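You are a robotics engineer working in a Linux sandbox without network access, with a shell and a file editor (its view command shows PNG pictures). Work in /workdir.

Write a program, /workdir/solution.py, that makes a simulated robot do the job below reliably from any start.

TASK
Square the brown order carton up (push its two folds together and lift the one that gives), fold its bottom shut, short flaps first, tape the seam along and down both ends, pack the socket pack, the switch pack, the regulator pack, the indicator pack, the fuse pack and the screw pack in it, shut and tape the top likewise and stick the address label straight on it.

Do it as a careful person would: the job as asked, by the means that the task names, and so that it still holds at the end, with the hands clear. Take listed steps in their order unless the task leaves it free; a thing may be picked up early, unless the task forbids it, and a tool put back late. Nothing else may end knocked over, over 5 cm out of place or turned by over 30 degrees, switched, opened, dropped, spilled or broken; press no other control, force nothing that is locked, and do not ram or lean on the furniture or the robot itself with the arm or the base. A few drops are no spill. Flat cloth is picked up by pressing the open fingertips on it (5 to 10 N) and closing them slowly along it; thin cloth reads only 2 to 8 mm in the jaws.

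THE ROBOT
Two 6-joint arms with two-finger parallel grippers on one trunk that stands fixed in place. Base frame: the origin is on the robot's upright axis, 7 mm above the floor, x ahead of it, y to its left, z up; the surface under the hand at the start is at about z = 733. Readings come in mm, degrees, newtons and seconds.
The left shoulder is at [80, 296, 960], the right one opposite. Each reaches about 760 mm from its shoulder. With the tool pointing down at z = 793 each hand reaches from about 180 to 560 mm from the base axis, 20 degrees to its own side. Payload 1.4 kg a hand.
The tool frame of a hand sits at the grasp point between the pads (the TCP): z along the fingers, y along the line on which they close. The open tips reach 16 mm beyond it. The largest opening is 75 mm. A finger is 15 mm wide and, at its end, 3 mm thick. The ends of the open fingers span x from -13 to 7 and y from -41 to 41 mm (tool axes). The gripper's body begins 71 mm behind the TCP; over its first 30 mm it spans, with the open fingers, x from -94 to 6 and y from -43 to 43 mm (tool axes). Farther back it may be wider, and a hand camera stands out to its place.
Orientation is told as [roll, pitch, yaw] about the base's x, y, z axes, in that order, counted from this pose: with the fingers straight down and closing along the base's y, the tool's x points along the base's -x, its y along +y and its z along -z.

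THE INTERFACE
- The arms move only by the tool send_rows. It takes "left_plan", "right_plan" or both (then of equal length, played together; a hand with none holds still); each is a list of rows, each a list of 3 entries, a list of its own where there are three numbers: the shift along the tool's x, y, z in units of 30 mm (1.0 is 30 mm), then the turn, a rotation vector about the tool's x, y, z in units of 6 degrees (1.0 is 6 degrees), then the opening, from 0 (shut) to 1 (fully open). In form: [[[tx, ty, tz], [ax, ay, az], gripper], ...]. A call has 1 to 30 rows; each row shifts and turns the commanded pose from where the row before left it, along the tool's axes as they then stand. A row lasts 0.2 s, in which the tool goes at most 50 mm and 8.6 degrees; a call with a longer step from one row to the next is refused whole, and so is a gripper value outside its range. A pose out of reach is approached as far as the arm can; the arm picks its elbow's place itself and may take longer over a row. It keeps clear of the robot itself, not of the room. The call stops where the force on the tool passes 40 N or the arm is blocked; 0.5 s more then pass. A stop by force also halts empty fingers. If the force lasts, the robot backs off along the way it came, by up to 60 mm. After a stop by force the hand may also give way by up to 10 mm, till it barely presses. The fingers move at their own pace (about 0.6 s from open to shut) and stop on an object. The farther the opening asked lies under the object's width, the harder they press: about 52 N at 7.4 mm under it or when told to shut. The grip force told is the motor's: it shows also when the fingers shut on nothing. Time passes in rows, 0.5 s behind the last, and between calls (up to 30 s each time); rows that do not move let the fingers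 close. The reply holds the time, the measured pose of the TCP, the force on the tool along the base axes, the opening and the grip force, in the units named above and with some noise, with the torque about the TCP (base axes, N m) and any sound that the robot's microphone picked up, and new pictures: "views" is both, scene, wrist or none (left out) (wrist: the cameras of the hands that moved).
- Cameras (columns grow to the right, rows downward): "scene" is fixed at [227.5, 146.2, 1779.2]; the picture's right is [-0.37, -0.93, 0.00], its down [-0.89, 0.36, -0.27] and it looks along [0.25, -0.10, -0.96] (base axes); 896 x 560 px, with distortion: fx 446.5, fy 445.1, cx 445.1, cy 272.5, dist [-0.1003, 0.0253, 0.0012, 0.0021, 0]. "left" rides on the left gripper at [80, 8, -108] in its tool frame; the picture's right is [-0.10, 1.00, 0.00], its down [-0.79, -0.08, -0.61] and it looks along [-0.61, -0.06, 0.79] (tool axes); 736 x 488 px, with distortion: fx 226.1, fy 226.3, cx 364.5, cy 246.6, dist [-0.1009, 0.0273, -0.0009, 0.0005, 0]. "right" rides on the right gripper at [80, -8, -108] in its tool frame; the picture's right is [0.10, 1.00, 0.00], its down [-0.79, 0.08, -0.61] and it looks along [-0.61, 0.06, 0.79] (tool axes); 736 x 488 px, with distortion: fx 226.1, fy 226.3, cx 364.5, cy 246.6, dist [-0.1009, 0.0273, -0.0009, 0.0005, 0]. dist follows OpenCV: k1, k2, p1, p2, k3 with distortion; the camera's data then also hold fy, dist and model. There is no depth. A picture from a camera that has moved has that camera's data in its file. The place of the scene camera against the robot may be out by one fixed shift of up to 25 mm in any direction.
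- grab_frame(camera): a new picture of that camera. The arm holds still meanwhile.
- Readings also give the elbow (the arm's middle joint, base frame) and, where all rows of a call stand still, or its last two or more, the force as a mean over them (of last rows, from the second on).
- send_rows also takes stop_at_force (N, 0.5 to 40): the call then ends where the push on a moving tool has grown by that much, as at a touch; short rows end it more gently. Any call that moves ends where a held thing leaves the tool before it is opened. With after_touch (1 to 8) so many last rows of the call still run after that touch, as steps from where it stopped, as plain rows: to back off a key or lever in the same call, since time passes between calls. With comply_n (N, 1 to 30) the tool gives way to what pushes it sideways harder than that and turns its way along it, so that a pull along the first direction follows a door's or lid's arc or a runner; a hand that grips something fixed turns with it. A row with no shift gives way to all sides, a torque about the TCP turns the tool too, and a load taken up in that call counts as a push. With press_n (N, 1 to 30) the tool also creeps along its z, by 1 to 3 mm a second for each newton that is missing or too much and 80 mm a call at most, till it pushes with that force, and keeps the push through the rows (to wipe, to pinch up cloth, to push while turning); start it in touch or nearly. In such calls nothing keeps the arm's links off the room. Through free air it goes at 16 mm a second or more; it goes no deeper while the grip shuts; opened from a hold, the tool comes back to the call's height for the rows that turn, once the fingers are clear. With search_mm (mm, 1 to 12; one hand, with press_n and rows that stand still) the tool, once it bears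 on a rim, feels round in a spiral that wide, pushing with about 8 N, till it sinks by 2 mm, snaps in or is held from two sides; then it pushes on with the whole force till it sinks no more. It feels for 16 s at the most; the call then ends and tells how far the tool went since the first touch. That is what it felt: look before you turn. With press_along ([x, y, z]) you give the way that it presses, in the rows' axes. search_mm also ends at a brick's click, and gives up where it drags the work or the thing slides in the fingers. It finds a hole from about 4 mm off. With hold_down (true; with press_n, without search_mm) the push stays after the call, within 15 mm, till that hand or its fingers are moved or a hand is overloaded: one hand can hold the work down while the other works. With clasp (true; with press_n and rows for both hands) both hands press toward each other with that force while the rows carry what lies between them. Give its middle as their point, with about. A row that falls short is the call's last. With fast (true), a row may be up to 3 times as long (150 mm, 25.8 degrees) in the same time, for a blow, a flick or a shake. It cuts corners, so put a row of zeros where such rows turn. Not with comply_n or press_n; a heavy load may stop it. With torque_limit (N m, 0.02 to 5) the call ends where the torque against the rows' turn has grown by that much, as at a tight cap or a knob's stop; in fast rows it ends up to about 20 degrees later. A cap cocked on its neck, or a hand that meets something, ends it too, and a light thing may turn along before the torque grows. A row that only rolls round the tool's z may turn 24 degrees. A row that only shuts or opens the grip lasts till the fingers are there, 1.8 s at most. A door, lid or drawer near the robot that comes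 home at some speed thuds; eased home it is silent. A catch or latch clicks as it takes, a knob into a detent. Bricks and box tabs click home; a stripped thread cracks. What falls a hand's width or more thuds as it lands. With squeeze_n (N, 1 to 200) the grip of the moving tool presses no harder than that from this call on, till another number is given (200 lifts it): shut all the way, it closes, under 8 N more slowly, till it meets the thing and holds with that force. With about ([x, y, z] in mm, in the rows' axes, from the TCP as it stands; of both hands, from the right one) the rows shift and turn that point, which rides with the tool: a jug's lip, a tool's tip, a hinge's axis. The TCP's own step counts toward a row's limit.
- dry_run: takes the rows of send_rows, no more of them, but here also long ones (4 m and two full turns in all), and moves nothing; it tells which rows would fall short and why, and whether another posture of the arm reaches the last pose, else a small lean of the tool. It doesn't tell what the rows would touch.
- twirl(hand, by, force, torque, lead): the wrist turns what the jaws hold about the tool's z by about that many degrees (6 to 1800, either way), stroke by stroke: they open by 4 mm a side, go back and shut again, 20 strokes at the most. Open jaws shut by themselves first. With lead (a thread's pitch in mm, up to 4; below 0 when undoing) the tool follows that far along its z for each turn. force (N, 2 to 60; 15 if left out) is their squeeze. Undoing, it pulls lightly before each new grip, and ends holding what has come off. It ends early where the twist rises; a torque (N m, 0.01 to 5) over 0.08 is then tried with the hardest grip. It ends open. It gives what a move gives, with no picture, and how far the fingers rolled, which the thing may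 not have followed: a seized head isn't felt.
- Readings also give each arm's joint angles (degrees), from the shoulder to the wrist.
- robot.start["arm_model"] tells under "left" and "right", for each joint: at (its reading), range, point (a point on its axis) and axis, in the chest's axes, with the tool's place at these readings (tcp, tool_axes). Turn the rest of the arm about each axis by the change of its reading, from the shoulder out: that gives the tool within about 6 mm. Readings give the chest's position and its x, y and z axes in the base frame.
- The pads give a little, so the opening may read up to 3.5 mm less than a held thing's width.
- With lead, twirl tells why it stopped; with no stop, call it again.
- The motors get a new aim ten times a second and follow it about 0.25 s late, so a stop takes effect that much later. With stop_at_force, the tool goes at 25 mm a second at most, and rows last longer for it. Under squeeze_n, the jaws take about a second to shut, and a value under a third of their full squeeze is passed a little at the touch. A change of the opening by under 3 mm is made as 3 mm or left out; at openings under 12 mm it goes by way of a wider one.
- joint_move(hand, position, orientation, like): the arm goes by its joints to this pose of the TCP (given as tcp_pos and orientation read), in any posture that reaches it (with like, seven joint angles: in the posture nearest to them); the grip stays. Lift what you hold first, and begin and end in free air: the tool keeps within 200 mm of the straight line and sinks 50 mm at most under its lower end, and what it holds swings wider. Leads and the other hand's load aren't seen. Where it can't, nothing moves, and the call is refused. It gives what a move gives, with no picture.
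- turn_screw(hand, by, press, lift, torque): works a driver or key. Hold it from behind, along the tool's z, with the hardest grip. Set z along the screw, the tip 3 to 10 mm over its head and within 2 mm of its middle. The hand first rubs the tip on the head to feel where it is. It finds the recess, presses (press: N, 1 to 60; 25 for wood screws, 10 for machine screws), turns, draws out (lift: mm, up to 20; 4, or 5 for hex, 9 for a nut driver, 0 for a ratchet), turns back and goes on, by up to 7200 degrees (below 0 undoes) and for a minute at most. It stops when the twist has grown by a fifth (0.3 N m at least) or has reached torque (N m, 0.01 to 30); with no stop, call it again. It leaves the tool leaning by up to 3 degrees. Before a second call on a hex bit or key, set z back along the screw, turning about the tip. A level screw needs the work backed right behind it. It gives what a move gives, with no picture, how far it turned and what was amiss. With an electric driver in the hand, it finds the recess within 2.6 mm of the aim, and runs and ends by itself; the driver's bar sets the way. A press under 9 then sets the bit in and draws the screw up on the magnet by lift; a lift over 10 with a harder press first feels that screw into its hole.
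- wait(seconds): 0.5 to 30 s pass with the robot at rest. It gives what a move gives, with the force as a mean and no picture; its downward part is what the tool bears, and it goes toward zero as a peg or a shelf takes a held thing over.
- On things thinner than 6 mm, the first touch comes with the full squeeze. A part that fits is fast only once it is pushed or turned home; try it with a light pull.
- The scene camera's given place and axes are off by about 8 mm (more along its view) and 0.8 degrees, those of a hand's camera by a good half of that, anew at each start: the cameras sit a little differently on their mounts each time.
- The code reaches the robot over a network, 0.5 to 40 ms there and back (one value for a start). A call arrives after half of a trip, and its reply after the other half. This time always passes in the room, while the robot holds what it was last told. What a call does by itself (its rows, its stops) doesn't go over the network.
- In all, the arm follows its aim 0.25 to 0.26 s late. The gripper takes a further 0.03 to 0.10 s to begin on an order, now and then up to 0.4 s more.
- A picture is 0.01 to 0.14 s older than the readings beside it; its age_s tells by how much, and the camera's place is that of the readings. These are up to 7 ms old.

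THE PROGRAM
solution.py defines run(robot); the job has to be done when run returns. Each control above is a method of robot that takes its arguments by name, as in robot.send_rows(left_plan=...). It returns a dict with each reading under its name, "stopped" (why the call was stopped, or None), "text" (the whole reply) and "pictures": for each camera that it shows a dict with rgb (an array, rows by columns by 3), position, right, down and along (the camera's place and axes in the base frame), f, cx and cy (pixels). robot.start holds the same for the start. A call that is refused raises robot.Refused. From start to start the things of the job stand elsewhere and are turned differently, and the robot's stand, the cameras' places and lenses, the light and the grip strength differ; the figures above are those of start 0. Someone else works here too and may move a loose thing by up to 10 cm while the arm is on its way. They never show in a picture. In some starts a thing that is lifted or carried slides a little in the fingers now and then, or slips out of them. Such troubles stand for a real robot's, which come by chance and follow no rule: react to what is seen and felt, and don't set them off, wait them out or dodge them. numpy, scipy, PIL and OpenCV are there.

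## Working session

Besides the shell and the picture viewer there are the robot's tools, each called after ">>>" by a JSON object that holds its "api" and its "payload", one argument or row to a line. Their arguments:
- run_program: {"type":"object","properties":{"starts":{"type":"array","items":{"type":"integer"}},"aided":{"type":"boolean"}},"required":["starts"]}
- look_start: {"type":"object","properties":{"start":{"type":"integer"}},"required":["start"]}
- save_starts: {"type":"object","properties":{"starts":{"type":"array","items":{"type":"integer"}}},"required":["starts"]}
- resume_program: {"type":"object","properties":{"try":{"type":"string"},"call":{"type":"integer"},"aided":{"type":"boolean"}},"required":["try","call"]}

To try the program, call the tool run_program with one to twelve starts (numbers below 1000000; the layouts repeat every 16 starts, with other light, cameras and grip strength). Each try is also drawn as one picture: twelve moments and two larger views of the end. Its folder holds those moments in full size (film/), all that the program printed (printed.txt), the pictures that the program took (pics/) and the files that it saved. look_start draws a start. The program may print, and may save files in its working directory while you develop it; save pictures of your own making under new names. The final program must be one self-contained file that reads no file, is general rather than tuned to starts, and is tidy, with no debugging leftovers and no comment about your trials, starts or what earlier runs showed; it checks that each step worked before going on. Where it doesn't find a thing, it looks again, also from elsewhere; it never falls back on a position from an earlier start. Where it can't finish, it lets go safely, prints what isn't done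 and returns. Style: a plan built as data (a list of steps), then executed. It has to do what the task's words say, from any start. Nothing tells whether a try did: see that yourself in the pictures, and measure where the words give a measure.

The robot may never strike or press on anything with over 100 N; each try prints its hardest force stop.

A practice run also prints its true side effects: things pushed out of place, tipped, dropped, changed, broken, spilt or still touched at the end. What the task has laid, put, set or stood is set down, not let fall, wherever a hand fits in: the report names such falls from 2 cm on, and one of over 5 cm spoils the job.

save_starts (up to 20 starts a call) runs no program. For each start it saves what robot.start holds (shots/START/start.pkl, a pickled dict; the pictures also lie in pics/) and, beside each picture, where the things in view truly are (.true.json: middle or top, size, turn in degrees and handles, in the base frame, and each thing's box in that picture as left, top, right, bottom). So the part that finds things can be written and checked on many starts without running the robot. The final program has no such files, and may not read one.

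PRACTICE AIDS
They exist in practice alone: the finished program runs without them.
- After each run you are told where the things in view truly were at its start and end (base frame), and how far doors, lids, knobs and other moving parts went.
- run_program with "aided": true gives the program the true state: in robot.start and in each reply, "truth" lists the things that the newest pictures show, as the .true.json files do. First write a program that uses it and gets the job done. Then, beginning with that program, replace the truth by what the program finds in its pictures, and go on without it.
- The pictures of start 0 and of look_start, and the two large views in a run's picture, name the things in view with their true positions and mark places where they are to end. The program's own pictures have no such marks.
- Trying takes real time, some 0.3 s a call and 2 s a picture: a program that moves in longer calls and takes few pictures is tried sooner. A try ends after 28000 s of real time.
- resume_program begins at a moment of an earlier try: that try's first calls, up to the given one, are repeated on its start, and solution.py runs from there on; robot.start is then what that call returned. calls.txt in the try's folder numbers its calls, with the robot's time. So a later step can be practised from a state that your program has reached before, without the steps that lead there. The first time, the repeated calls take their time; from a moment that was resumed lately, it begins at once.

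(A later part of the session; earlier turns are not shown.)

```bash
cd /workdir; cat src/e_job.py src/f_things.py
```

```text
# ---------------------------------------------------------------- getting about and looking

HOME = (-10, 0, 90, 60, 90, 0)
VIAS = [HOME, (-30, 10, 90, 10, 60, 0), (15, -10, 80, 50, 90, 0)]
# Postures that show the table from many sides, so that the arms' own errors come out.
SURVEY = [(12, 14, 147, -34, 43, 58), (52, -16, 136, 17, 110, 49), (4, 30, 101, -8, 24, 91), (4, 36, 91, 79, 55, 77),
          (-23, 27, 110, 73, 64, 33), (21, 30, 83, 39, 51, 13), (-19, 40, 78, 67, 26, -78), (-34, -12, 142, -5, 22, -67),
          (-23, 9, 137, -21, 48, -63), (23, 30, 87, 55, 52, -107), (44, -15, 137, 49, 116, -108)]
OVERVIEW = [(20, -8, 112, 60, 128, -96), (40, 9, 70, 79, 119, -101), (1, 14, 50, 78, 118, -79)]


def first_good(rated, enough):
    """Of pairs of a rating and a choice, the first that is good enough, or else the best."""
    best = (-np.inf, None)
    for pair in rated:
        best = max(best, pair, key=lambda entry: entry[0])
        if best[0] >= enough:
            break
    return best


class Job(Rig):
    """The robot together with what it knows of the room."""

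    def __init__(self, robot):
        super().__init__(robot)
        self.world = World(self.arm)
        self.station, self.gun_home, self.taped = None, None, NOTHING

    def other(self, hand):
        return self.right if hand == "left" else self.left

    def scene(self, *without):
        return Scene([BODY, self.world.tabletop(0, 900, -1700, 50, -60, 0), *self.world.solids(*without)])

    def ease(self, hand, ways, scene, skip=TIP_BALLS):
        """How well some poses suit the arm: the least of its room and of twice its joints' slack."""
        arm = self.arm[hand]
        ease = 2 * min(map(arm.slack, ways))
        return ease - 100 if ease < 0 else min(ease, *(scene.room(arm.balls(way)[skip:ARM_BALLS]) for way in ways))

    def easiest(self, hand, make, options, *without, enough=16):
        """Of the options for a function that makes ways, the first that suits well, or else the best."""
        scene = self.scene(*without)
        ease, ways = first_good(((self.ease(hand, ways, scene), ways) for ways in itertools.starmap(make, options)), enough)
        if ease < 8 or VERBOSE: print('  !ease', hand, round(ease))  #DEV
        return ways

    def easiest_pair(self, make, shared, options, *without, enough=16):
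        """The same for both hands, which also have to agree on one of the shared options."""
        scene = self.scene(*without)

        def pair(choice):
            eases, ways = zip(*(first_good(((self.ease(hand, ways, scene), ways) for option in options
                                            for ways in [make(hand, choice, *option)]), enough) for hand in HANDS))
            return min(eases), dict(zip(HANDS, ways))

        ease, ways = first_good(map(pair, shared), enough)
        if ease < 8 or VERBOSE: print('  !ease', round(ease), [(w[0].point, round(-57 * math.asin(w[0].R[2, 2]))) for w in ways.values()])  #DEV
        return ways

    def route(self, hand, goal, others):
        """The shortest chain of joint moves that keeps clear of the room and of the other arm's balls."""
        arm, scene = self.arm[hand], self.scene()
        ends = [arm.goal.but(force=NOTHING), goal]
        vias = [end.but(up * EZ - back * end.R[:, 2]) for end in ends for up, back in ((60, 0), (150, 0), (40, 80))]
        vias += [arm.posture(arm.joints(end) - lift) for end in ends for lift in vec((0, 20, 0, 0, 0, 0), (0, 45, 0, 0, 0, 0))]
        nodes = ends + [via.but(grip=goal.grip) for via in vias + list(map(arm.posture, VIAS)) if arm.slack(via) > 1]
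        joints = list(map(arm.joints, nodes))

        def room(way):
            grip = goal.grip if norm(way.p - arm.goal.p) > 70 else None
            spheres = arm.balls(way.but(grip=grip))
            return min(scene.room(spheres), apart(spheres, others) - 15, arm.leeway(arm.joints(way), grip) + 8)

        tight = [(end.p, room(end)) for end in ends]

        @lru_cache(None)
        def spare(i, j):
            ways = map(arm.posture, np.linspace(joints[i], joints[j], 3 + int(length(i, j) / 3)))
            return min(room(way) - min(22, *(min(had, 16) + .12 * norm(way.p - p) - 4 for p, had in tight)) for way in ways)

        def length(i, j):
            return norm((joints[i] - joints[j]) * (1, 1, 1, .6, .5, .4))

        chains = [(0, *between, 1) for count in range(3) for between in itertools.permutations(range(2, len(nodes)), count)]
        chains.sort(key=lambda stops: sum(map(length, stops, stops[1:])) + 5 * len(stops))
        best = first_good(((min(map(spare, stops, stops[1:])), stops) for stops in chains), 0)
        if best[0] < 0 or tight[1][1] < 5: print('  !route', hand, round(best[0]), best[1], [round(t[1]) for t in tight], goal.point)  #DEV
        if best[0] < -25:
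            raise Trouble(f"the {hand} hand has no free way")
        return [nodes[i] for i in best[1][1:]]

    def travel(self, **goals):
        """Through free air; both hands go at once where they cannot meet."""
        where = {hand: arm.balls(arm.goal) for hand, arm in self.arm.items()}
        paths = {}
        for hand in sorted(goals, key=lambda hand: -apart(self.arm[hand].balls(goals[hand]), where[self.other(hand).hand])):
            arm = self.arm[hand]
            pace = (28, 4.5) if arm.load[0] > 2 else (38, 6.8)
            paths[hand] = arm.swing(self.route(hand, goals[hand], where[self.other(hand).hand]), *pace)
            where[hand] = arm.balls(goals[hand])
        if len(paths) == 2 and all(apart(*(self.arm[hand].balls(path[min(i, len(path) - 1)]) for hand, path in paths.items())) > 40
                                   for i in range(max(map(len, paths.values())))):
            self.play(paths)
        else:
            for hand, path in paths.items():
                self.play({hand: path})
        self.check_arrival(*goals)

    def check_arrival(self, *hands):
        for hand in hands:
            if norm(self.arm[hand].point() - self.arm[hand].goal.point) > 18:
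                raise Trouble(f"the {hand} hand is held up")

    def go_home(self, *hands):
        self.travel(**{hand: self.arm[hand].posture(HOME) for hand in hands})

    def shoot(self, *hands):
        pictures = self.pictures(hands)
        return [View(pictures[hand], self.arm[hand], self.other(hand)) for hand in hands]

    def views(self, *hands):
        return self.world.balance(self.shoot(*hands))

    def gaze(self, hand, target):
        """A pose from which the hand's camera looks down on the target."""
        line = (target - shoulder(hand)) * (1, 1, 0)
        radius = np.clip(norm(line) - 310, 150, 280)
        eye = shoulder(hand) * (1, 1, 0) + unit(line) * radius + (self.world.level + 390) * EZ
        return Way(eye, aim(bearing(line), min(76, bearing((norm(line) - radius, eye[2] - target[2])) + 16)), CAMERA, 75)

    def behold(self, thing):
        """Views of a thing from both empty hands."""
        hands = [hand for hand, arm in self.arm.items() if not arm.load[0]]
        self.travel(**{hand: self.gaze(hand, thing.corners().mean(0)) for hand in hands})
        return self.views(*hands)

    def overview(self):
        views, hands = [], [hand for hand, arm in self.arm.items() if not arm.load[0]]
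        for q in OVERVIEW:
            self.travel(**{hand: self.arm[hand].posture(q, 75) for hand in hands})
            views += self.views(*hands)
        return views

    def find(self, thing, views=None):
        """Finds a thing in these views, or from over it, or else from all round."""
        if not any(self.world.find(thing, look()) for look in
                   [lambda: views] * bool(views) + [partial(self.behold, thing), self.overview]):
            raise Trouble(f"the {thing.name} is nowhere to be seen")

    def approach(self, thing, hand, way):
        """Goes to a pose beside a thing and makes sure that the thing is still there."""
        before = thing.x.copy()
        self.travel(**{hand: way})
        if not self.world.find(thing, self.views(hand), False):
            self.find(thing)
            if abs(thing.x - before).max() > 15:
                raise Trouble(f"the {thing.name} lies elsewhere now")
            self.travel(**{hand: way})


def survey(job):
    views = []
    job.swing(**{hand: arm.posture(HOME, 75) for hand, arm in job.arm.items()})
    for q in SURVEY + OVERVIEW:
        job.swing(**{hand: arm.posture(q) for hand, arm in job.arm.items()})
        views += job.shoot(*HANDS)
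    job.world.survey(views)
    job.station = choose_station(job.world)
    for arm in job.arm.values():
        arm.rest()


def choose_station(world):
    """Where the carton is worked on: between the arms, well on the table and clear of the feeder."""
    edge = world.corner[:2] @ cs(world.corner[2]) / cs(world.corner[2])[0]
    x = np.clip(edge + 110, 425, 460)
    return vec(x, max(10, *(y + 305 - max(0, far - x - 100) for far, y, _ in world.feeder.corners())), 0)


# ---------------------------------------------------------------- taking things and setting them down

def hover(way):
    return way.but(38 * EZ - 30 * way.R[:, 2], grip=min(75, way.grip + 36))


def grasp_ease(job, hand, grasp, x, scene):
    way = grasp.on(*job.world.pose(x)).but(grip=min(75, grasp.grip + 20))
    ease = job.ease(hand, [way, hover(way)], scene)
    return ease if ease < 0 else min(ease, job.ease(hand, [way.but(8 * EZ)], scene, 0))


def usable(job, hand, thing, grasps, *places, least=5):
    """Those grasps that suit the thing where it lies and at these places, the easy ones first."""
    scene = job.scene(thing)
    eases = [min(grasp_ease(job, hand, grasp, x, scene) for x in (thing.x, *places)) for grasp in grasps]
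    return [grasps[i] for i in sorted(range(len(grasps)), key=lambda i: -min(eases[i], 12)) if eases[i] >= least]


def holds(arm, width):
    return -5 < arm.width - width < 4.5


def reseat(thing):
    """Tells the arm where the weight and the bulk of what it holds now are."""
    seat, (weight, middle) = thing.seat(), thing.weight
    thing.holder.load = weight, (middle - seat.p) @ seat.R
    thing.holder.cargo = np.column_stack([(thing.bulk[:, :3] - seat.p) @ seat.R, thing.bulk[:, 3]])


def part_with(thing):
    """Notes that the thing is out of the hand, about where the hand had it."""
    origin, axes = thing.pose()
    thing.holder.unload()
    thing.holder, thing.x = None, vec(*origin[:2], bearing(axes[:, 0]))


def take(job, hand, thing, grasp, squeeze):
    arm = job.arm[hand]
    job.approach(thing, hand, hover(grasp.on(*thing.pose())))
    way = grasp.on(*thing.pose())
    job.move(14, **{hand: [hover(way).but(-20 * EZ), way.but(grip=min(75, way.grip + 20))]})
    job.jaws(hand, 0, 6, squeeze_n=squeeze)
    miss = arm.point() - way.point  #DEV
    if not holds(arm, grasp.grip):
        raise Trouble(f"the jaws closed to {arm.width:.0f} mm on the {thing.name}")
    thing.holder, thing.grasp, thing.source, thing.x = arm, grasp, thing.x, np.zeros(3)
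    reseat(thing)
    job.move(14, **{hand: hover(way).but(grip=0)})
    print('   took', thing.name, 'miss', miss, 'width', arm.width, terr(thing, now()))  #DEV
    check_hold(thing)


def check_hold(thing):
    if not holds(thing.holder, thing.grasp.grip):
        raise Trouble(f"the {thing.name} has slipped")


def gauge_seat(job, thing, views):
    """Measures how the thing sits between the jaws."""
    before = thing.x.copy()
    fit = refine(thing, views, job.world.things, (14, 8, 4, 3), vec(6, 6, 5))
    note(job.world, thing, before, fit)  #DEV
    if fit < .15:
        thing.x = before
    reseat(thing)


def release(job, thing, play):
    """Opens the jaws by so much."""
    arm = thing.holder
    check_hold(thing)
    part_with(thing)
    job.jaws(arm.hand, 0, 1)
    job.jaws(arm.hand, min(75, thing.grasp.grip + play), squeeze_n=200)


def put(job, thing, x):
    hand, way = thing.holder.hand, thing.seat().but(grip=0).on(*job.world.pose(x))
    job.travel(**{hand: hover(way).but(grip=0)})
    job.move(12, **{hand: [way.but(30 * EZ), way.but(4 * EZ), way.but(EZ), way.but(-2 * EZ)]})
    print('   down', job.arm[hand].point() - way.point, terr(thing, now()))  #DEV
    job.check_arrival(hand)
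    release(job, thing, 20)
    job.move(20, **{hand: hover(way).but(grip=None)})


def berths(job, hand, thing, turns, room):
    """Free places for the thing within the hand's reach: first those with that much room around them."""
    world = job.world
    gap, inside = gaps([*work_zone(job), *world.solids(thing)]), gaps(world.brinks())
    outline = np.vstack([np.linspace(solid[0], np.roll(solid[0], 1, 0), 4).reshape(-1, 3) for _, solid in thing.build()])
    places = []
    for azimuth, turn in itertools.product(SIDE[hand] * np.arange(-24, 80, 3), turns):
        middles, axes = shoulder(hand) + np.arange(220, 530, 12)[:, None] * heading(azimuth), rot(EZ, azimuth + turn)
        free = np.minimum(gap(middles[:, None] + outline @ axes.T).min(1), inside(middles + axes @ thing.weight[1]) - 25)
        places += [(-min(had, room), -k, abs(azimuth), *middle[:2], azimuth + turn)
                   for k, (middle, had) in enumerate(zip(middles, free)) if had >= 8]
    return [vec(*place[3:]) for place in sorted(places)]


def berth(job, hand, thing, grasps, later, turns, room):
    """One of the grasps, and a free place to take the thing to, at which one of the later grasps suits."""
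    scene = job.scene(thing)
    for x in berths(job, hand, thing, turns, room):
        if any(grasp_ease(job, hand, grasp, x, scene) >= 11 for grasp in later):
            for grasp in grasps[:4]:
                if grasp_ease(job, hand, grasp, x, scene) >= 9:
                    return grasp, x
    raise Trouble(f"there is no free place for the {thing.name}")


def in_the_way(job, thing):
    return gaps(work_zone(job))(thing.corners()).min() < 2


# ---------------------------------------------------------------- the tape gun

# To carry the gun, the hand's camera is on the side of the handle's end; to tape, on that of the roll.
CARRYING = [Way(vec(along, 0, 24), aim(0, pitch), grip=20) for pitch, along in ((90, 30), (78, 32), (66, 35), (55, 38))]
TAPING = [Way(vec(35, 0, 24), aim(180, 105), grip=20)]


def park_gun(job):
    """Leaves the gun beside the work, turned so that the hand can take it for taping."""
    gun = job.world.gun
    if not in_the_way(job, gun) and usable(job, "right", gun, TAPING):
        return
    grasp, x = berth(job, "right", gun, usable(job, "right", gun, CARRYING + TAPING, least=2), TAPING,
                     range(72, 289, 12), 30)
    print('  park', x)  #DEV
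    take_gun(job, grasp)
    put(job, gun, x)
    job.find(gun, job.views("right"))


def take_gun(job, grasp):
    gun = job.world.gun
    try:
        take(job, "right", gun, grasp, 200)
    finally:
        if job.gun_home is None and gun.holder:
            job.gun_home = gun.source


def return_gun(job):
    gun = job.world.gun
    if not usable(job, "right", gun, CARRYING + TAPING, job.gun_home, least=0):
        grasp, x = berth(job, "right", gun, usable(job, "right", gun, CARRYING + TAPING, least=2), CARRYING[2:3],
                         (90, -90, 78, -78), 30)
        take_gun(job, grasp)
        put(job, gun, x)
    for grasp in usable(job, "right", gun, CARRYING + TAPING, job.gun_home, least=0)[:1]:
        take_gun(job, grasp)
        put(job, gun, job.gun_home)
        job.find(gun, job.views("right"))
    if norm((gun.x - job.gun_home)[:2]) > 20 or abs(wrap(gun.x[2] - job.gun_home[2])) > 10:
        raise Trouble("the tape gun is not back in its place")


# ---------------------------------------------------------------- the packs

PACK_SQUEEZE = 14
# Where each pack goes in the carton (across, along, over the table); the fingers' pitch, lean and place on it; and the
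# sides from which it may be taken. All stay out of the arcs through which the short flaps are over-bent.
SLOTS = {"socket pack": (34, 26, 5, 95, 16, -8, (0, 180)), "switch pack": (-29, 6, 5, 88, -7, -5, (90, -90)),
         "regulator pack": (34, -27, 5, 77, 16, 0, (0, 180)), "indicator pack": (-28, -57, 7, 66, -7, 7, (90, -90)),
         "fuse pack": (29, 3, 49, 89, 15, -3, (0, 180)), "screw pack": (-32, 6, 49, 89, -12, -5, (90, -90))}


def pack_grasps(pack, pitches, azimuths=(90, -90), skews=(0,), back=-5, depth=26):
    x, y, z = PACKS[pack.name][1]
    return [Way(max(9, z - depth) * EZ - back * heading(azimuth), aim(azimuth + skew, pitch), TIP, x if azimuth % 180 else y)
            for skew in skews for pitch in pitches for azimuth in azimuths]


def packing_grasps(pack):
    *_, pitch, _, back, sides = SLOTS[pack.name]
    return pack_grasps(pack, [pitch], sides, back=back, depth=15)


def draw_in(job, pack):
    """Pulls a pack that is out of easy reach nearer, with a fingertip on its top."""
    world, height = job.world, PACKS[pack.name][1][2]
    gap = gaps([*world.solids(pack), *world.brinks()])
    line = (pack.pose()[0] - shoulder("left")) * (1, 1, 0)
    corners = pack.corners()
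    pulls = [far * heading(bearing(-line) + turn) for far in (30, 50, 70, 90, 110) for turn in range(-90, 91, 15)]
    pulls = [pull for pull in pulls if gap(corners + pull).min() >= 12
             and gap(corners + np.linspace(pull / 4, pull, 6)[:, None]).min() >= 4]
    if not pulls:
        raise Trouble(f"the {pack.name} is hemmed in")
    pull = min(pulls, key=lambda pull: max(400, norm(line + pull)) - min(30, gap(corners + pull).min()))

    def stroke(pitch, roll):
        top = Way(pack.pose()[0] + (height + 2) * EZ + 6 * unit(pull), aim(bearing(line), pitch, roll), TIP, 0)
        return [top.but(40 * EZ - 30 * unit(line)), top.but(10 * EZ), top, top.but(force=-3 * EZ),
                top.but(pull / 8, force=unit(pull) - 3 * EZ), top.but(pull, force=unit(pull) - 3 * EZ),
                top.but(pull), top.but(pull + 45 * EZ)]

    options = [(pitch, roll) for pitch in (60, 50, 42, 35, 30) for roll in (0, 90, -90)]
    job.approach(pack, "left", job.easiest("left", stroke, options)[0].but(grip=75))
    ways = job.easiest("left", stroke, options)
    job.travel(left=ways[0])
    job.move(10, left=ways[1:])
    pack.x[:2] += pull[:2]
    job.jaws("left", 75)
    job.find(pack, job.views("left"))


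def ready(job, pack):
    """Sees to it that the pack lies beside the work, where the hand can take it for packing."""
    for _ in range(5):
        if not in_the_way(job, pack) and usable(job, "left", pack, packing_grasps(pack)):
            return
        grasps = usable(job, "left", pack, pack_grasps(pack, (85, 70, 58, 48, 100, 112), (90, -90, 0, 180))
                        + pack_grasps(pack, (70, 58, 48), skews=(12, -12)))
        if not grasps:
            print('  draw', pack.name, pack.x)  #DEV
            draw_in(job, pack)
            continue
        grasp, x = berth(job, "left", pack, grasps, packing_grasps(pack), (-90, 90, 0, 180), 28)
        print('  stage', pack.name, pack.x, x)  #DEV
        take(job, "left", pack, grasp, PACK_SQUEEZE)
        put(job, pack, x)
    raise Trouble(f"the {pack.name} is out of reach")


def gather_packs(job, only_in_the_way):
    for pack in sorted(job.world.things[3:], key=lambda pack: norm(pack.pose()[0] - shoulder("left"))):
        if in_the_way(job, pack) or not only_in_the_way:
            ready(job, pack)


def lies_inside(pack, carton, view):
    """Whether the pack's colour shows at its place in the carton."""
    (colour, size), (across, along, height, *_), (origin, axes) = PACKS[pack.name], SLOTS[pack.name], carton.pose()
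    spots = np.stack(np.meshgrid(np.arange(-24, 25, 3), np.arange(-24, 25, 3), size[2]), -1)[:, :, 0]
    pixels = view.project(origin + (spots + (across, along, height)) @ axes.T)
    print('   inside %.2f' % lookup(view.mask["pale" if colour == "white" else colour], pixels).mean())  #DEV
    return lookup(view.mask["pale" if colour == "white" else colour], pixels).mean() > .08


def stow(job, name):
    world = job.world
    pack, carton = next(pack for pack in world.packs if pack.name == name), world.carton
    across, along, height, _, lean, *_ = SLOTS[name]
    if pack not in world.things:
        return
    place_carton(job, packing_place(job), 30, 10)
    ready(job, pack)
    grasp = usable(job, "left", pack, packing_grasps(pack))[0]
    take(job, "left", pack, grasp, PACK_SQUEEZE)

    def way(up, share):
        tilt = 14 + share * (lean - 14)
        axes = rot(EY, -tilt) @ rot(EZ, 90 - bearing(grasp.R[:, 0]))
        origin = vec(18 + share * (across - 18), along, height + grasp.grip / 2 * abs(cs(tilt)[1]) + up)
        return pack.seat().but(grip=0).on(origin, axes).on(*carton.pose())

    job.travel(left=way(205 - height, 0), right=job.gaze("right", carton.pose()[0] - 150 * EY))
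    views = job.views(*HANDS)
    gauge_seat(job, pack, views)
    before = carton.x.copy()
    job.find(carton, views)
    if abs(carton.x - before)[:3].max() > 20:
        raise Trouble("the carton stands elsewhere now")
    ways = [way(190 - height, 0), way(110 - height, .55), way(58 - .6 * height, 1), way(3, 1), way(-1, 1).but(force=-1.5 * EZ)]
    print('  slot', [round(job.ease('left', [w], job.scene())) for w in ways], round(job.left.slack(way(205 - height, 0))), job.left.joints(ways[-1]).round())  #DEV
    job.move(12, left=ways)
    print('   down', (job.left.point() - ways[-1].point) @ carton.pose()[1], terr(pack, now()))  #DEV
    release(job, pack, 7)
    world.things.remove(pack)
    job.move(16, left=[way.but(grip=None) for way in ways[2::-1]] + [ways[0].but(10 * EZ, grip=75)])
    if not lies_inside(pack, carton, *job.views("left")):
        world.things.append(pack)
        raise Trouble(f"the {name} is not in the carton")
```

```bash
cd /workdir; cat src/g_carton.py
```

```text
# ---------------------------------------------------------------- squaring the carton up

FLAT_MIDDLE = vec(0, -75, 0)


def is_flat(world):
    return world.stance == LYING and world.carton.x[3] < 25


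def flat_path(job):
    """The places through which the flat carton slides to where it is squared up, clear of the board."""
    world = job.world
    origin, axes = world.carton.pose()
    start, end = origin + axes @ FLAT_MIDDLE, job.station + 70 * EY + FLAT_MIDDLE
    foot, facing = world.board.pose()
    path = []
    for t in np.linspace(0, 1, 9):
        yaw = wrap(world.carton.x[2]) * (1 - t)
        x = vec(*(start + t * (end - start) - rot(EZ, yaw) @ FLAT_MIDDLE)[:2], yaw, 2)
        x[:2] -= facing[:2, 0] * max(0, ((world.carton.corners(x) - foot) @ facing[:, 0]).max() + 25) * (0 < t < 1)
        path.append(x)
    return path


def work_zone(job):
    """Shapes that cover all that the carton and the hands sweep over, low on the table."""
    zone = [job.station + block(*bounds) for bounds in ((-140, 140, -205, 200), (-85, 90, 0, 305), (-25, 95, -290, 350))]
    zone.append(tape_place(job) * (1, 1, 0) + prism(disc(0, 0, 150), 0, 1))
    return zone + [job.world.carton.corners(x) for x in (flat_path(job) if is_flat(job.world) else [None])]


def slide_flat(job):
    """Slides the flat carton to the station under two fingertips."""
    world, carton = job.world, job.world.carton
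    for _ in range(5):
        job.find(carton)
        path = flat_path(job)
        if norm((path[0] - path[-1])[:2]) < 15 and abs(path[0][2]) < 6:
            return
        if any(in_the_way(job, thing) for thing in (world.gun, *world.packs)):
            park_gun(job)
            gather_packs(job, True)
            continue
        path = [x for x in path if abs(x[2] - path[0][2]) < 80]
        spots = sorted((vec(0, 35, 9), vec(0, -185, 9)), key=lambda spot: -spot[1] * cs(path[len(path) // 2][2])[0])

        def stroke(hand, skew, pitch, turn):
            spot = spots[HANDS.index(hand)] + SIDE[hand] * skew * EX
            points = [origin + axes @ spot for origin, axes in map(world.pose, path)]
            ways = [Way(point, aim(bearing(point - shoulder(hand)) - SIDE[hand] * turn, pitch), PAD, 0,
                        1.4 * unit(point - last) - 4 * EZ) for last, point in zip(points[:1] + points, points)]
            first, last = (way.but(force=NOTHING) for way in (ways[0], ways[-1]))
            return [first.but(45 * EZ), first, *ways, last, last.but(45 * EZ)]

        strokes = job.easiest_pair(stroke, (0, 40, -40, 80, -80), [*itertools.product((62, 52, 44, 38), (15, 0))], enough=12)
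        job.travel(**{hand: ways[0] for hand, ways in strokes.items()})
        job.move(12, **strokes)
        carton.x = path[-1]
    raise Trouble("the flat carton does not slide")


def square_up(job):
    """Pushes the two folds together, lifts the right one, and bends the creases past square."""
    carton = job.world.carton
    if is_flat(job.world):
        slide_flat(job)
    pose = carton.pose()
    back = vec(0, 13, 15)

    def left(u, z, push=0):
        return Way(vec(0, u, z), rot(EX, -36) @ tool(vec(.1, 0, -1), -EX), TIP, 0,
                   -push * EY - (z < 3) * (1 + .1 * push) * EZ).on(*pose)

    def right(u, z, push=0, against=115, lean=20, out=.1):
        return Way(vec(0, u, z), rot(EX, lean) @ tool(vec(out, 0, -1), -EX), back, 20,
                   push * unit(vec(0, against - u, 4 - z))).on(*pose)

    def span():
        return norm(job.left.point() - job.right.point())

    if is_flat(job.world):
        job.travel(left=left(127, 60), right=right(-274, 60))
        job.move(15, left=left(123, 2), right=right(-271, 7))
        job.move(5, left=left(119, 2, 5), right=right(-262, 7, 5))
        job.move(8, right=right(-250, 70, 5))
        flat = span()
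        for push in range(9, 28, 3):
            job.move(5, left=left(118, 2, push), right=right(-250, 70, push))
            print('   push', push, round(flat, 1), round(span(), 1), angles())  #DEV
            if span() < 335:
                raise Trouble("a finger slid off the carton's fold")
            if span() < flat - 5:
                break
        else:
            raise Trouble("the carton does not open")
        carton.x[3] = 25
    elif carton.x[3] < 65:
        c, s = cs(carton.x[3])
        job.travel(left=left(135, 60), right=right(-130 - 150 * c, 150 * s + 50, lean=25))
        job.move(10, left=left(121, 2), right=right(-120 - 150 * c, 150 * s + 2, lean=25))
    shift = 0
    if carton.x[3] < 65:
        for opening, shift, z in ((35, 5, 2), (55, 5, 2), (65, -5, 14), (80, -35, 14), (95, -65, 14)):
            c, s = cs(opening)
            if opening > carton.x[3]:
                job.move(8, left=left(115 + shift - (z - 2) * c / s, z, 2 / s),
                         right=right(shift - 110 - 150 * c, 150 * s + 2, 2 / s, shift + 110, 2.5 + opening / 2, .2))
        job.move(right=job.right.goal.but(force=-4 * EZ), left=job.left.goal.but(force=NOTHING))
        job.move(15, left=[left(shift + 141, 18), left(shift + 176, 94), left(shift + 256, 144)])
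    else:
        c, s = cs(carton.x[3])
        top = right(-103 - 150 * c, 150 * s + 7, lean=50, out=.2)
        job.travel(right=top.but(40 * EZ))
        job.move(10, right=[top, top.but(force=-4 * EZ)])
    for opening, push in ((105, 4), (115, 3), (125, 3), (137, 3), (125, 1.5), (110, 1), (95, 0)):
        c, s = cs(opening)
        job.move(8, right=right(shift - 110 - 150 * c, 150 * s + 6, lean=50, out=.2).but(force=-push * EZ))
        if opening > 135:
            job.wait(6)
    job.move(right=job.right.goal.but(50 * EZ))
    job.world.stand(LYING, carton.x[:3] + .7 * shift * pose[1][:, 1])
    job.find(carton)
    if abs(carton.x[3] - 90) > 12:
        raise Trouble("the carton does not stand square")


# ---------------------------------------------------------------- turning and shifting the carton

# For each stance: where the fingertips clasp an end wall, how far the carton reaches from the robot,
# and the height of the point that will be its middle after the turn.
CLASPS = {LYING: (vec(12, 0, 108), 128.5, WIDE), UPTURNED: (vec(0, 0, 128), WIDE, 100), TIPPED: (vec(22, 0, 108), 85, WIDE)}


def roll_over(job, stance):
    """Clasps the end walls with four fingertips and gives the carton a quarter turn away from the robot.
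    The fingers stay nearly level all the way: steeper ones slide on the card."""
    world, carton = job.world, job.world.carton
    if world.stance > stance:
        return
    spot, far, middle = CLASPS[stance]
    start, end = carton.x[:3].copy(), job.station + (spot[2] - middle - spot[0]) * EX

    def clasp(turn, up=0, push=0, gap=0):
        (c, s), way = cs(turn), rot(EY, 29 + turn) @ EX
        point, slant = vec(spot[0], 0, spot[2] * c + (far - spot[0]) * s + up), min(.45, -.23 / way[2])
        return {hand: Way(point + side * (LONG + gap) * EY,
                          rot(EZ, side * gap / 6) @ tool(way * slant - side * math.sqrt(1 - slant ** 2) * EY, way),
                          TIP - 4 * EX, 56, -side * push * EY).on(*world.pose(start + (end - start) * turn / 90))
                for hand, side in SIDE.items()}

    def follow(speed, *clasps):
        job.move(speed, 4, **{hand: [ways[hand] for ways in clasps] for hand in HANDS})

    job.travel(**clasp(0, gap=28))
    follow(8, clasp(0, gap=-2), clasp(0, push=7))
    print('   span', round(norm(job.left.point() - job.right.point())), angles())  #DEV
    if abs(norm(job.left.point() - job.right.point()) - 2 * LONG) > 15:
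        raise Trouble("the hands missed the carton's end walls")
    follow(10, *(clasp(turn, 18, 7) for turn in range(0, 91, 15)))
    print('   turned', *[a.point() - a.goal.point for a in job.arm.values()], walls())  #DEV
    world.stand(stance + 1, job.station)
    follow(5, clasp(90, push=7), clasp(90))
    follow(10, clasp(90, gap=20), clasp(90, 15, gap=35))
    job.find(carton)


def tape_place(job):
    return vec(job.station[0], .4 * job.station[1] - 15, 57)


def packing_place(job):
    return vec(job.station[0] - 15, 75, 0)


def place_carton(job, goal, near=12, straight=5):
    """Slides and turns the standing carton, pinched between a fingertip of each hand."""
    world, carton = job.world, job.world.carton
    grip, lag = 4 + .7 * len(set(world.packs) - set(world.things)), NOTHING
    for slips in range(6):
        start, end = carton.x[:3].copy(), goal.copy()
        if norm((goal - start)[:2]) < near + 2 * slips and abs(goal[2] - start[2]) < straight:
            return
        if (start[2] - 30) * (goal[2] - 30) < 0 and abs(start[2] - 30) > 5:
            end = vec(*max(start, goal, key=lambda x: x[2])[:2], 30)
        end += lag * (lag * (end - start) > 0)
        out, half, spots = ((EY, LONG, (-25 * EX, NOTHING, 25 * EX)) if start[2] + end[2] < 60
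                            else (EX, WIDE, (45 * EY, 20 * EY, 70 * EY)))

        def pinch(hand, spot, pitch, slant, twist):
            def way(t, off, push=0):
                origin, axes = world.pose(start + (end - start) * t)
                normal = SIDE[hand] * axes @ out
                point = origin + axes @ spot + (half + 3 + off) * normal + (rim(world) - 18) * EZ
                turn = np.clip(wrap(bearing(point - shoulder(hand)) - bearing(-normal)), -slant, slant)
                return Way(point, aim(bearing(-normal) + turn, pitch, twist), TIP, 0, -push * normal)

            return [way(0, 30), way(0, 0), *(way(t, 0, grip) for t in np.linspace(0, 1, 5)), way(1, 0), way(1, 30)]

        options = [*itertools.product((13,), (20, 32, 44, 56), (0, 90, -90)),
                   *itertools.product((28, 20, 40), (25, 38, 50), (0,))]
        ways = job.easiest_pair(pinch, spots, options, carton, enough=9)
        job.travel(**{hand: ways[hand][0] for hand in HANDS})
        job.move(8, 4, **ways)
        carton.x[:3] = end
        job.find(carton)
        lag = np.clip(end - carton.x[:3], -10, 10)
    raise Trouble("the carton does not go to its place")


def bring_carton(job, place):
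    place_carton(job, place(job))


# ---------------------------------------------------------------- folding the flaps

def rim(world):
    return UPRIGHT_RIM if world.stance == UPRIGHT else UPTURNED_RIM


def fold_flaps(job, short):
    """Bends two facing flaps in together, so that their pushes cancel, and holds them until the creases have set."""
    carton = job.world.carton
    first, out, half, height = (4, EY, LONG, rim(job.world)) if short else (6, EX, WIDE, rim(job.world) + BOARD)
    last, most = (149, 7) if short else (88, 14)

    def way(hand, fold, push=0, off=0):
        (c, s), outward = cs(fold), SIDE[hand] * out
        normal, (level, down) = outward * c + EZ * s, cs(30 + .27 * fold)
        R = (tool(.15 * EX - outward * level - EZ * down, outward) if short
             else aim({"left": -85, "right": 65}[hand] - carton.x[2], 13))
        point = outward * (half - BOARD / 2) + height * EZ + 58 * (EZ * c - outward * s) + (5 + off) * normal
        return Way(point, R, TIP, 0, -push * normal).on(*carton.pose())

    def reached(hand):
        origin, axes = carton.pose()
        tip = (job.arm[hand].point() - origin) @ axes
        return bearing((tip[2] - height, half - BOARD / 2 - SIDE[hand] * tip @ out)) + 5

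    def bend(hands, fold):
        push = np.full(len(hands), 3.0 if short else 5.0)
        job.move(10, **{hand: way(hand, fold) for hand in hands})
        fold = min(last, fold + 10)
        for _ in range(30):
            job.move(6, **{hand: way(hand, fold, force) for hand, force in zip(hands, push)})
            lag = fold - vec(*map(reached, hands))
            trace('fold', fold, *push, *lag)  #DEV
            if abs(lag).max() > 35:
                raise Trouble("a finger slid off its flap")
            lag += (lag.mean() - lag) * max(0, cs(fold)[0]) ** 2
            if fold > last - 10 * short and ((lag < 7) & (fold == last) | (push == most)).all():
                break
            push = np.clip(push + .15 * lag, 1, most)
            fold = min(last, fold + 12 * (lag.mean() < (7 if push.max() < 9 else 4) or fold > 125))
        if min(map(reached, hands)) < last - (27 if short else 12):
            raise Trouble("a flap does not give")
        if not short:
            job.move(5, **{hand: way(hand, 90, 12) for hand in hands})
        print('   held', push, vec(*map(reached, hands)), angles())  #DEV

    place_carton(job, job.station if short else tape_place(job), 20, 6)
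    start = dict(zip(HANDS, np.clip(folds(job, first), 0, last) if job.world.loose else carton.x[first:]))
    job.travel(**{hand: way(hand, start[hand], off=28) for hand in HANDS})
    job.world.loose = first, first + 1
    if abs(start["left"] - start["right"]) < 25:
        bend(HANDS, min(start.values()))
    else:
        for hand in sorted(HANDS, key=start.get, reverse=True):
            bend([hand], start[hand])
    job.wait(30)
    job.move(10, **{hand: [way(hand, last - 25, 1), *(way(hand, fold) for fold in range(last - 45, 35, -20)),
                           way(hand, 40, off=30)] for hand in HANDS})
    carton.x[first:first + 2] = 90 if short else 55
    if folds(job, first).min() < (68 if short else 35):
        raise Trouble("a flap sprang back")
    settle(job)


def folds(job, first):
    """Looks how far a pair of flaps is folded."""
    job.world.loose = first, first + 1
    job.find(job.world.carton)
    return job.world.carton.x[first:first + 2].copy()


def settle(job):
    """From now on the flaps count as standing where they were last seen."""
    job.world.loose = ()
    job.world.carton.x[4:] = np.minimum(job.world.carton.x[4:], 90)


# ---------------------------------------------------------------- taping

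ROLLER = vec(233, -33, 30)


def tape_seam(job):
    """Holds the long flaps shut with the left hand and rolls tape up one end, along the seam and down the other."""
    world, carton, gun = job.world, job.world.carton, job.world.gun
    top = rim(world) + 2 * BOARD

    def roller(along, up, lean, push=NOTHING, across=0):
        c, s = cs(lean)
        seat, axes = gun.seat(), np.array([(0, -s, -c), (0, -c, s), (-1, 0, 0)]).T
        return Way(vec(across, along, top + up), axes @ seat.R, (ROLLER - seat.p) @ seat.R, 0, push).on(*carton.pose())

    def roll(stops, push):
        """Gives the number of times that tape was heard to come off the roll."""
        origin, axes = carton.pose()
        across = 0
        for along, up, lean in stops:
            off = (job.right.point() - origin) @ axes - (0, along, top + up)
            across = np.clip(across - .5 * off[0], -10, 10)
            give = abs(unit(push)) * np.clip(off, -9, 9)
            job.move(5, 2, right=roller(along + give[1], up + give[2], lean, push, across))
            trace('roll', along, up, *((job.right.point() - origin) @ axes - (0, along, top + up)))  #DEV
            if abs((job.right.point() - origin) @ axes - (0, along, top + up)).max() > 25:
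                raise Trouble("the roller left the seam")
        heard, job.heard = job.heard, ""
        return heard.count("rip")

    def astride(up, grip, push):
        return Way(vec(0, 20, top + 2 + up), aim(-90, 37), PAD, grip, -push * EZ).on(*carton.pose())

    def aside(along, azimuth, pitch, twist):
        way = Way(vec(60, along, top + 2), aim(azimuth - carton.x[2], pitch, twist), TIP, 0).on(*carton.pose())
        return [way.but(25 * EZ), way, way.but(force=-12 * EZ)]

    place_carton(job, tape_place(job), 24, 8)
    park_gun(job)
    take_gun(job, TAPING[0])
    job.travel(left=job.gaze("left", carton.pose()[0] + top * EZ), right=roller(-165, 0, 8))
    views = job.views(*HANDS)
    gauge_seat(job, gun, views)
    before = carton.x.copy()
    job.find(carton, views[:1])
    if abs(carton.x - before)[:3].max() > 15:
        raise Trouble("the carton stands elsewhere now")
    carton.x = before
    job.travel(left=astride(85, 75, 0))
    job.move(8, left=[astride(35, 75, 0), astride(22, 60, 4), astride(10, 52, 8), astride(0, 49, 14)])
    print('   shut', job.left.point() - job.left.goal.point, angles())  #DEV
    if abs(job.left.point()[2] - job.left.goal.point[2]) > 10:
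        raise Trouble("the long flaps do not shut")

    job.heard, wall = "", LONG + 13
    job.move(10, right=roller(-140, -52, 10))
    job.move(5, 2, right=roller(-wall, -52, 10, EY))
    rips = EX * roll([(-wall, up, 12.5 + up / 20) for up in range(-52, -9, 7)], 4.5 * EY)
    job.move(5, 2, right=[roller(-wall, -10, 12), roller(-129, 8, 12), roller(-118, 19, 12), roller(-102, 18, 12),
                          roller(-102, 13, 12, -EZ)])
    rips += EY * roll([(along, 13, 17 + along / 20) for along in range(-102, -20, 6)], -5 * EZ)
    job.move(10, left=[astride(0, 49, 0), astride(25, 0, 0).but(20 * carton.pose()[1][:, 1])])
    hold = job.easiest("left", aside, [(20, -80, 35, -90), (50, -90, 35, -90), (70, -95, 35, -90)])
    job.move(12, left=hold)
    rips += EY * roll([(along, 13, 22 + .27 * along) for along in range(-21, 106, 6)], -5 * EZ)
    job.move(5, 2, right=[roller(105, 13, 50), roller(118, 20, 53), roller(132, 8, 56), roller(132, -12, 56),
                          roller(wall, -12, 56, -EY)])
    rips += EZ * roll([(wall, up, 56) for up in range(-12, -55, -6)], -4.5 * EY)
    job.move(5, 2, right=[roller(wall, -54, 48, -2 * EY), roller(wall + 1, -54, 40, -2 * EY), roller(wall + 5, -54, 34),
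                          roller(150, -45, 40), roller(150, 45, 40)])
    job.taped, cut = job.taped + rips, "snap" in job.heard
    print('   tape %d %d %d' % tuple(rips), cut)  #DEV
    job.move(12, left=[hold[1], hold[0].but(30 * EZ)])
    carton.x[6:] = 90
    job.go_home("left")
    put(job, gun, gun.source)
    if folds(job, 6).min() < 75 or not cut:
        raise Trouble("the tape does not hold the flaps")
    if min(job.taped - (2, 11, 2)) < 0:
        raise Trouble("the tape has not stuck all the way")
    job.taped = NOTHING
    settle(job)
```

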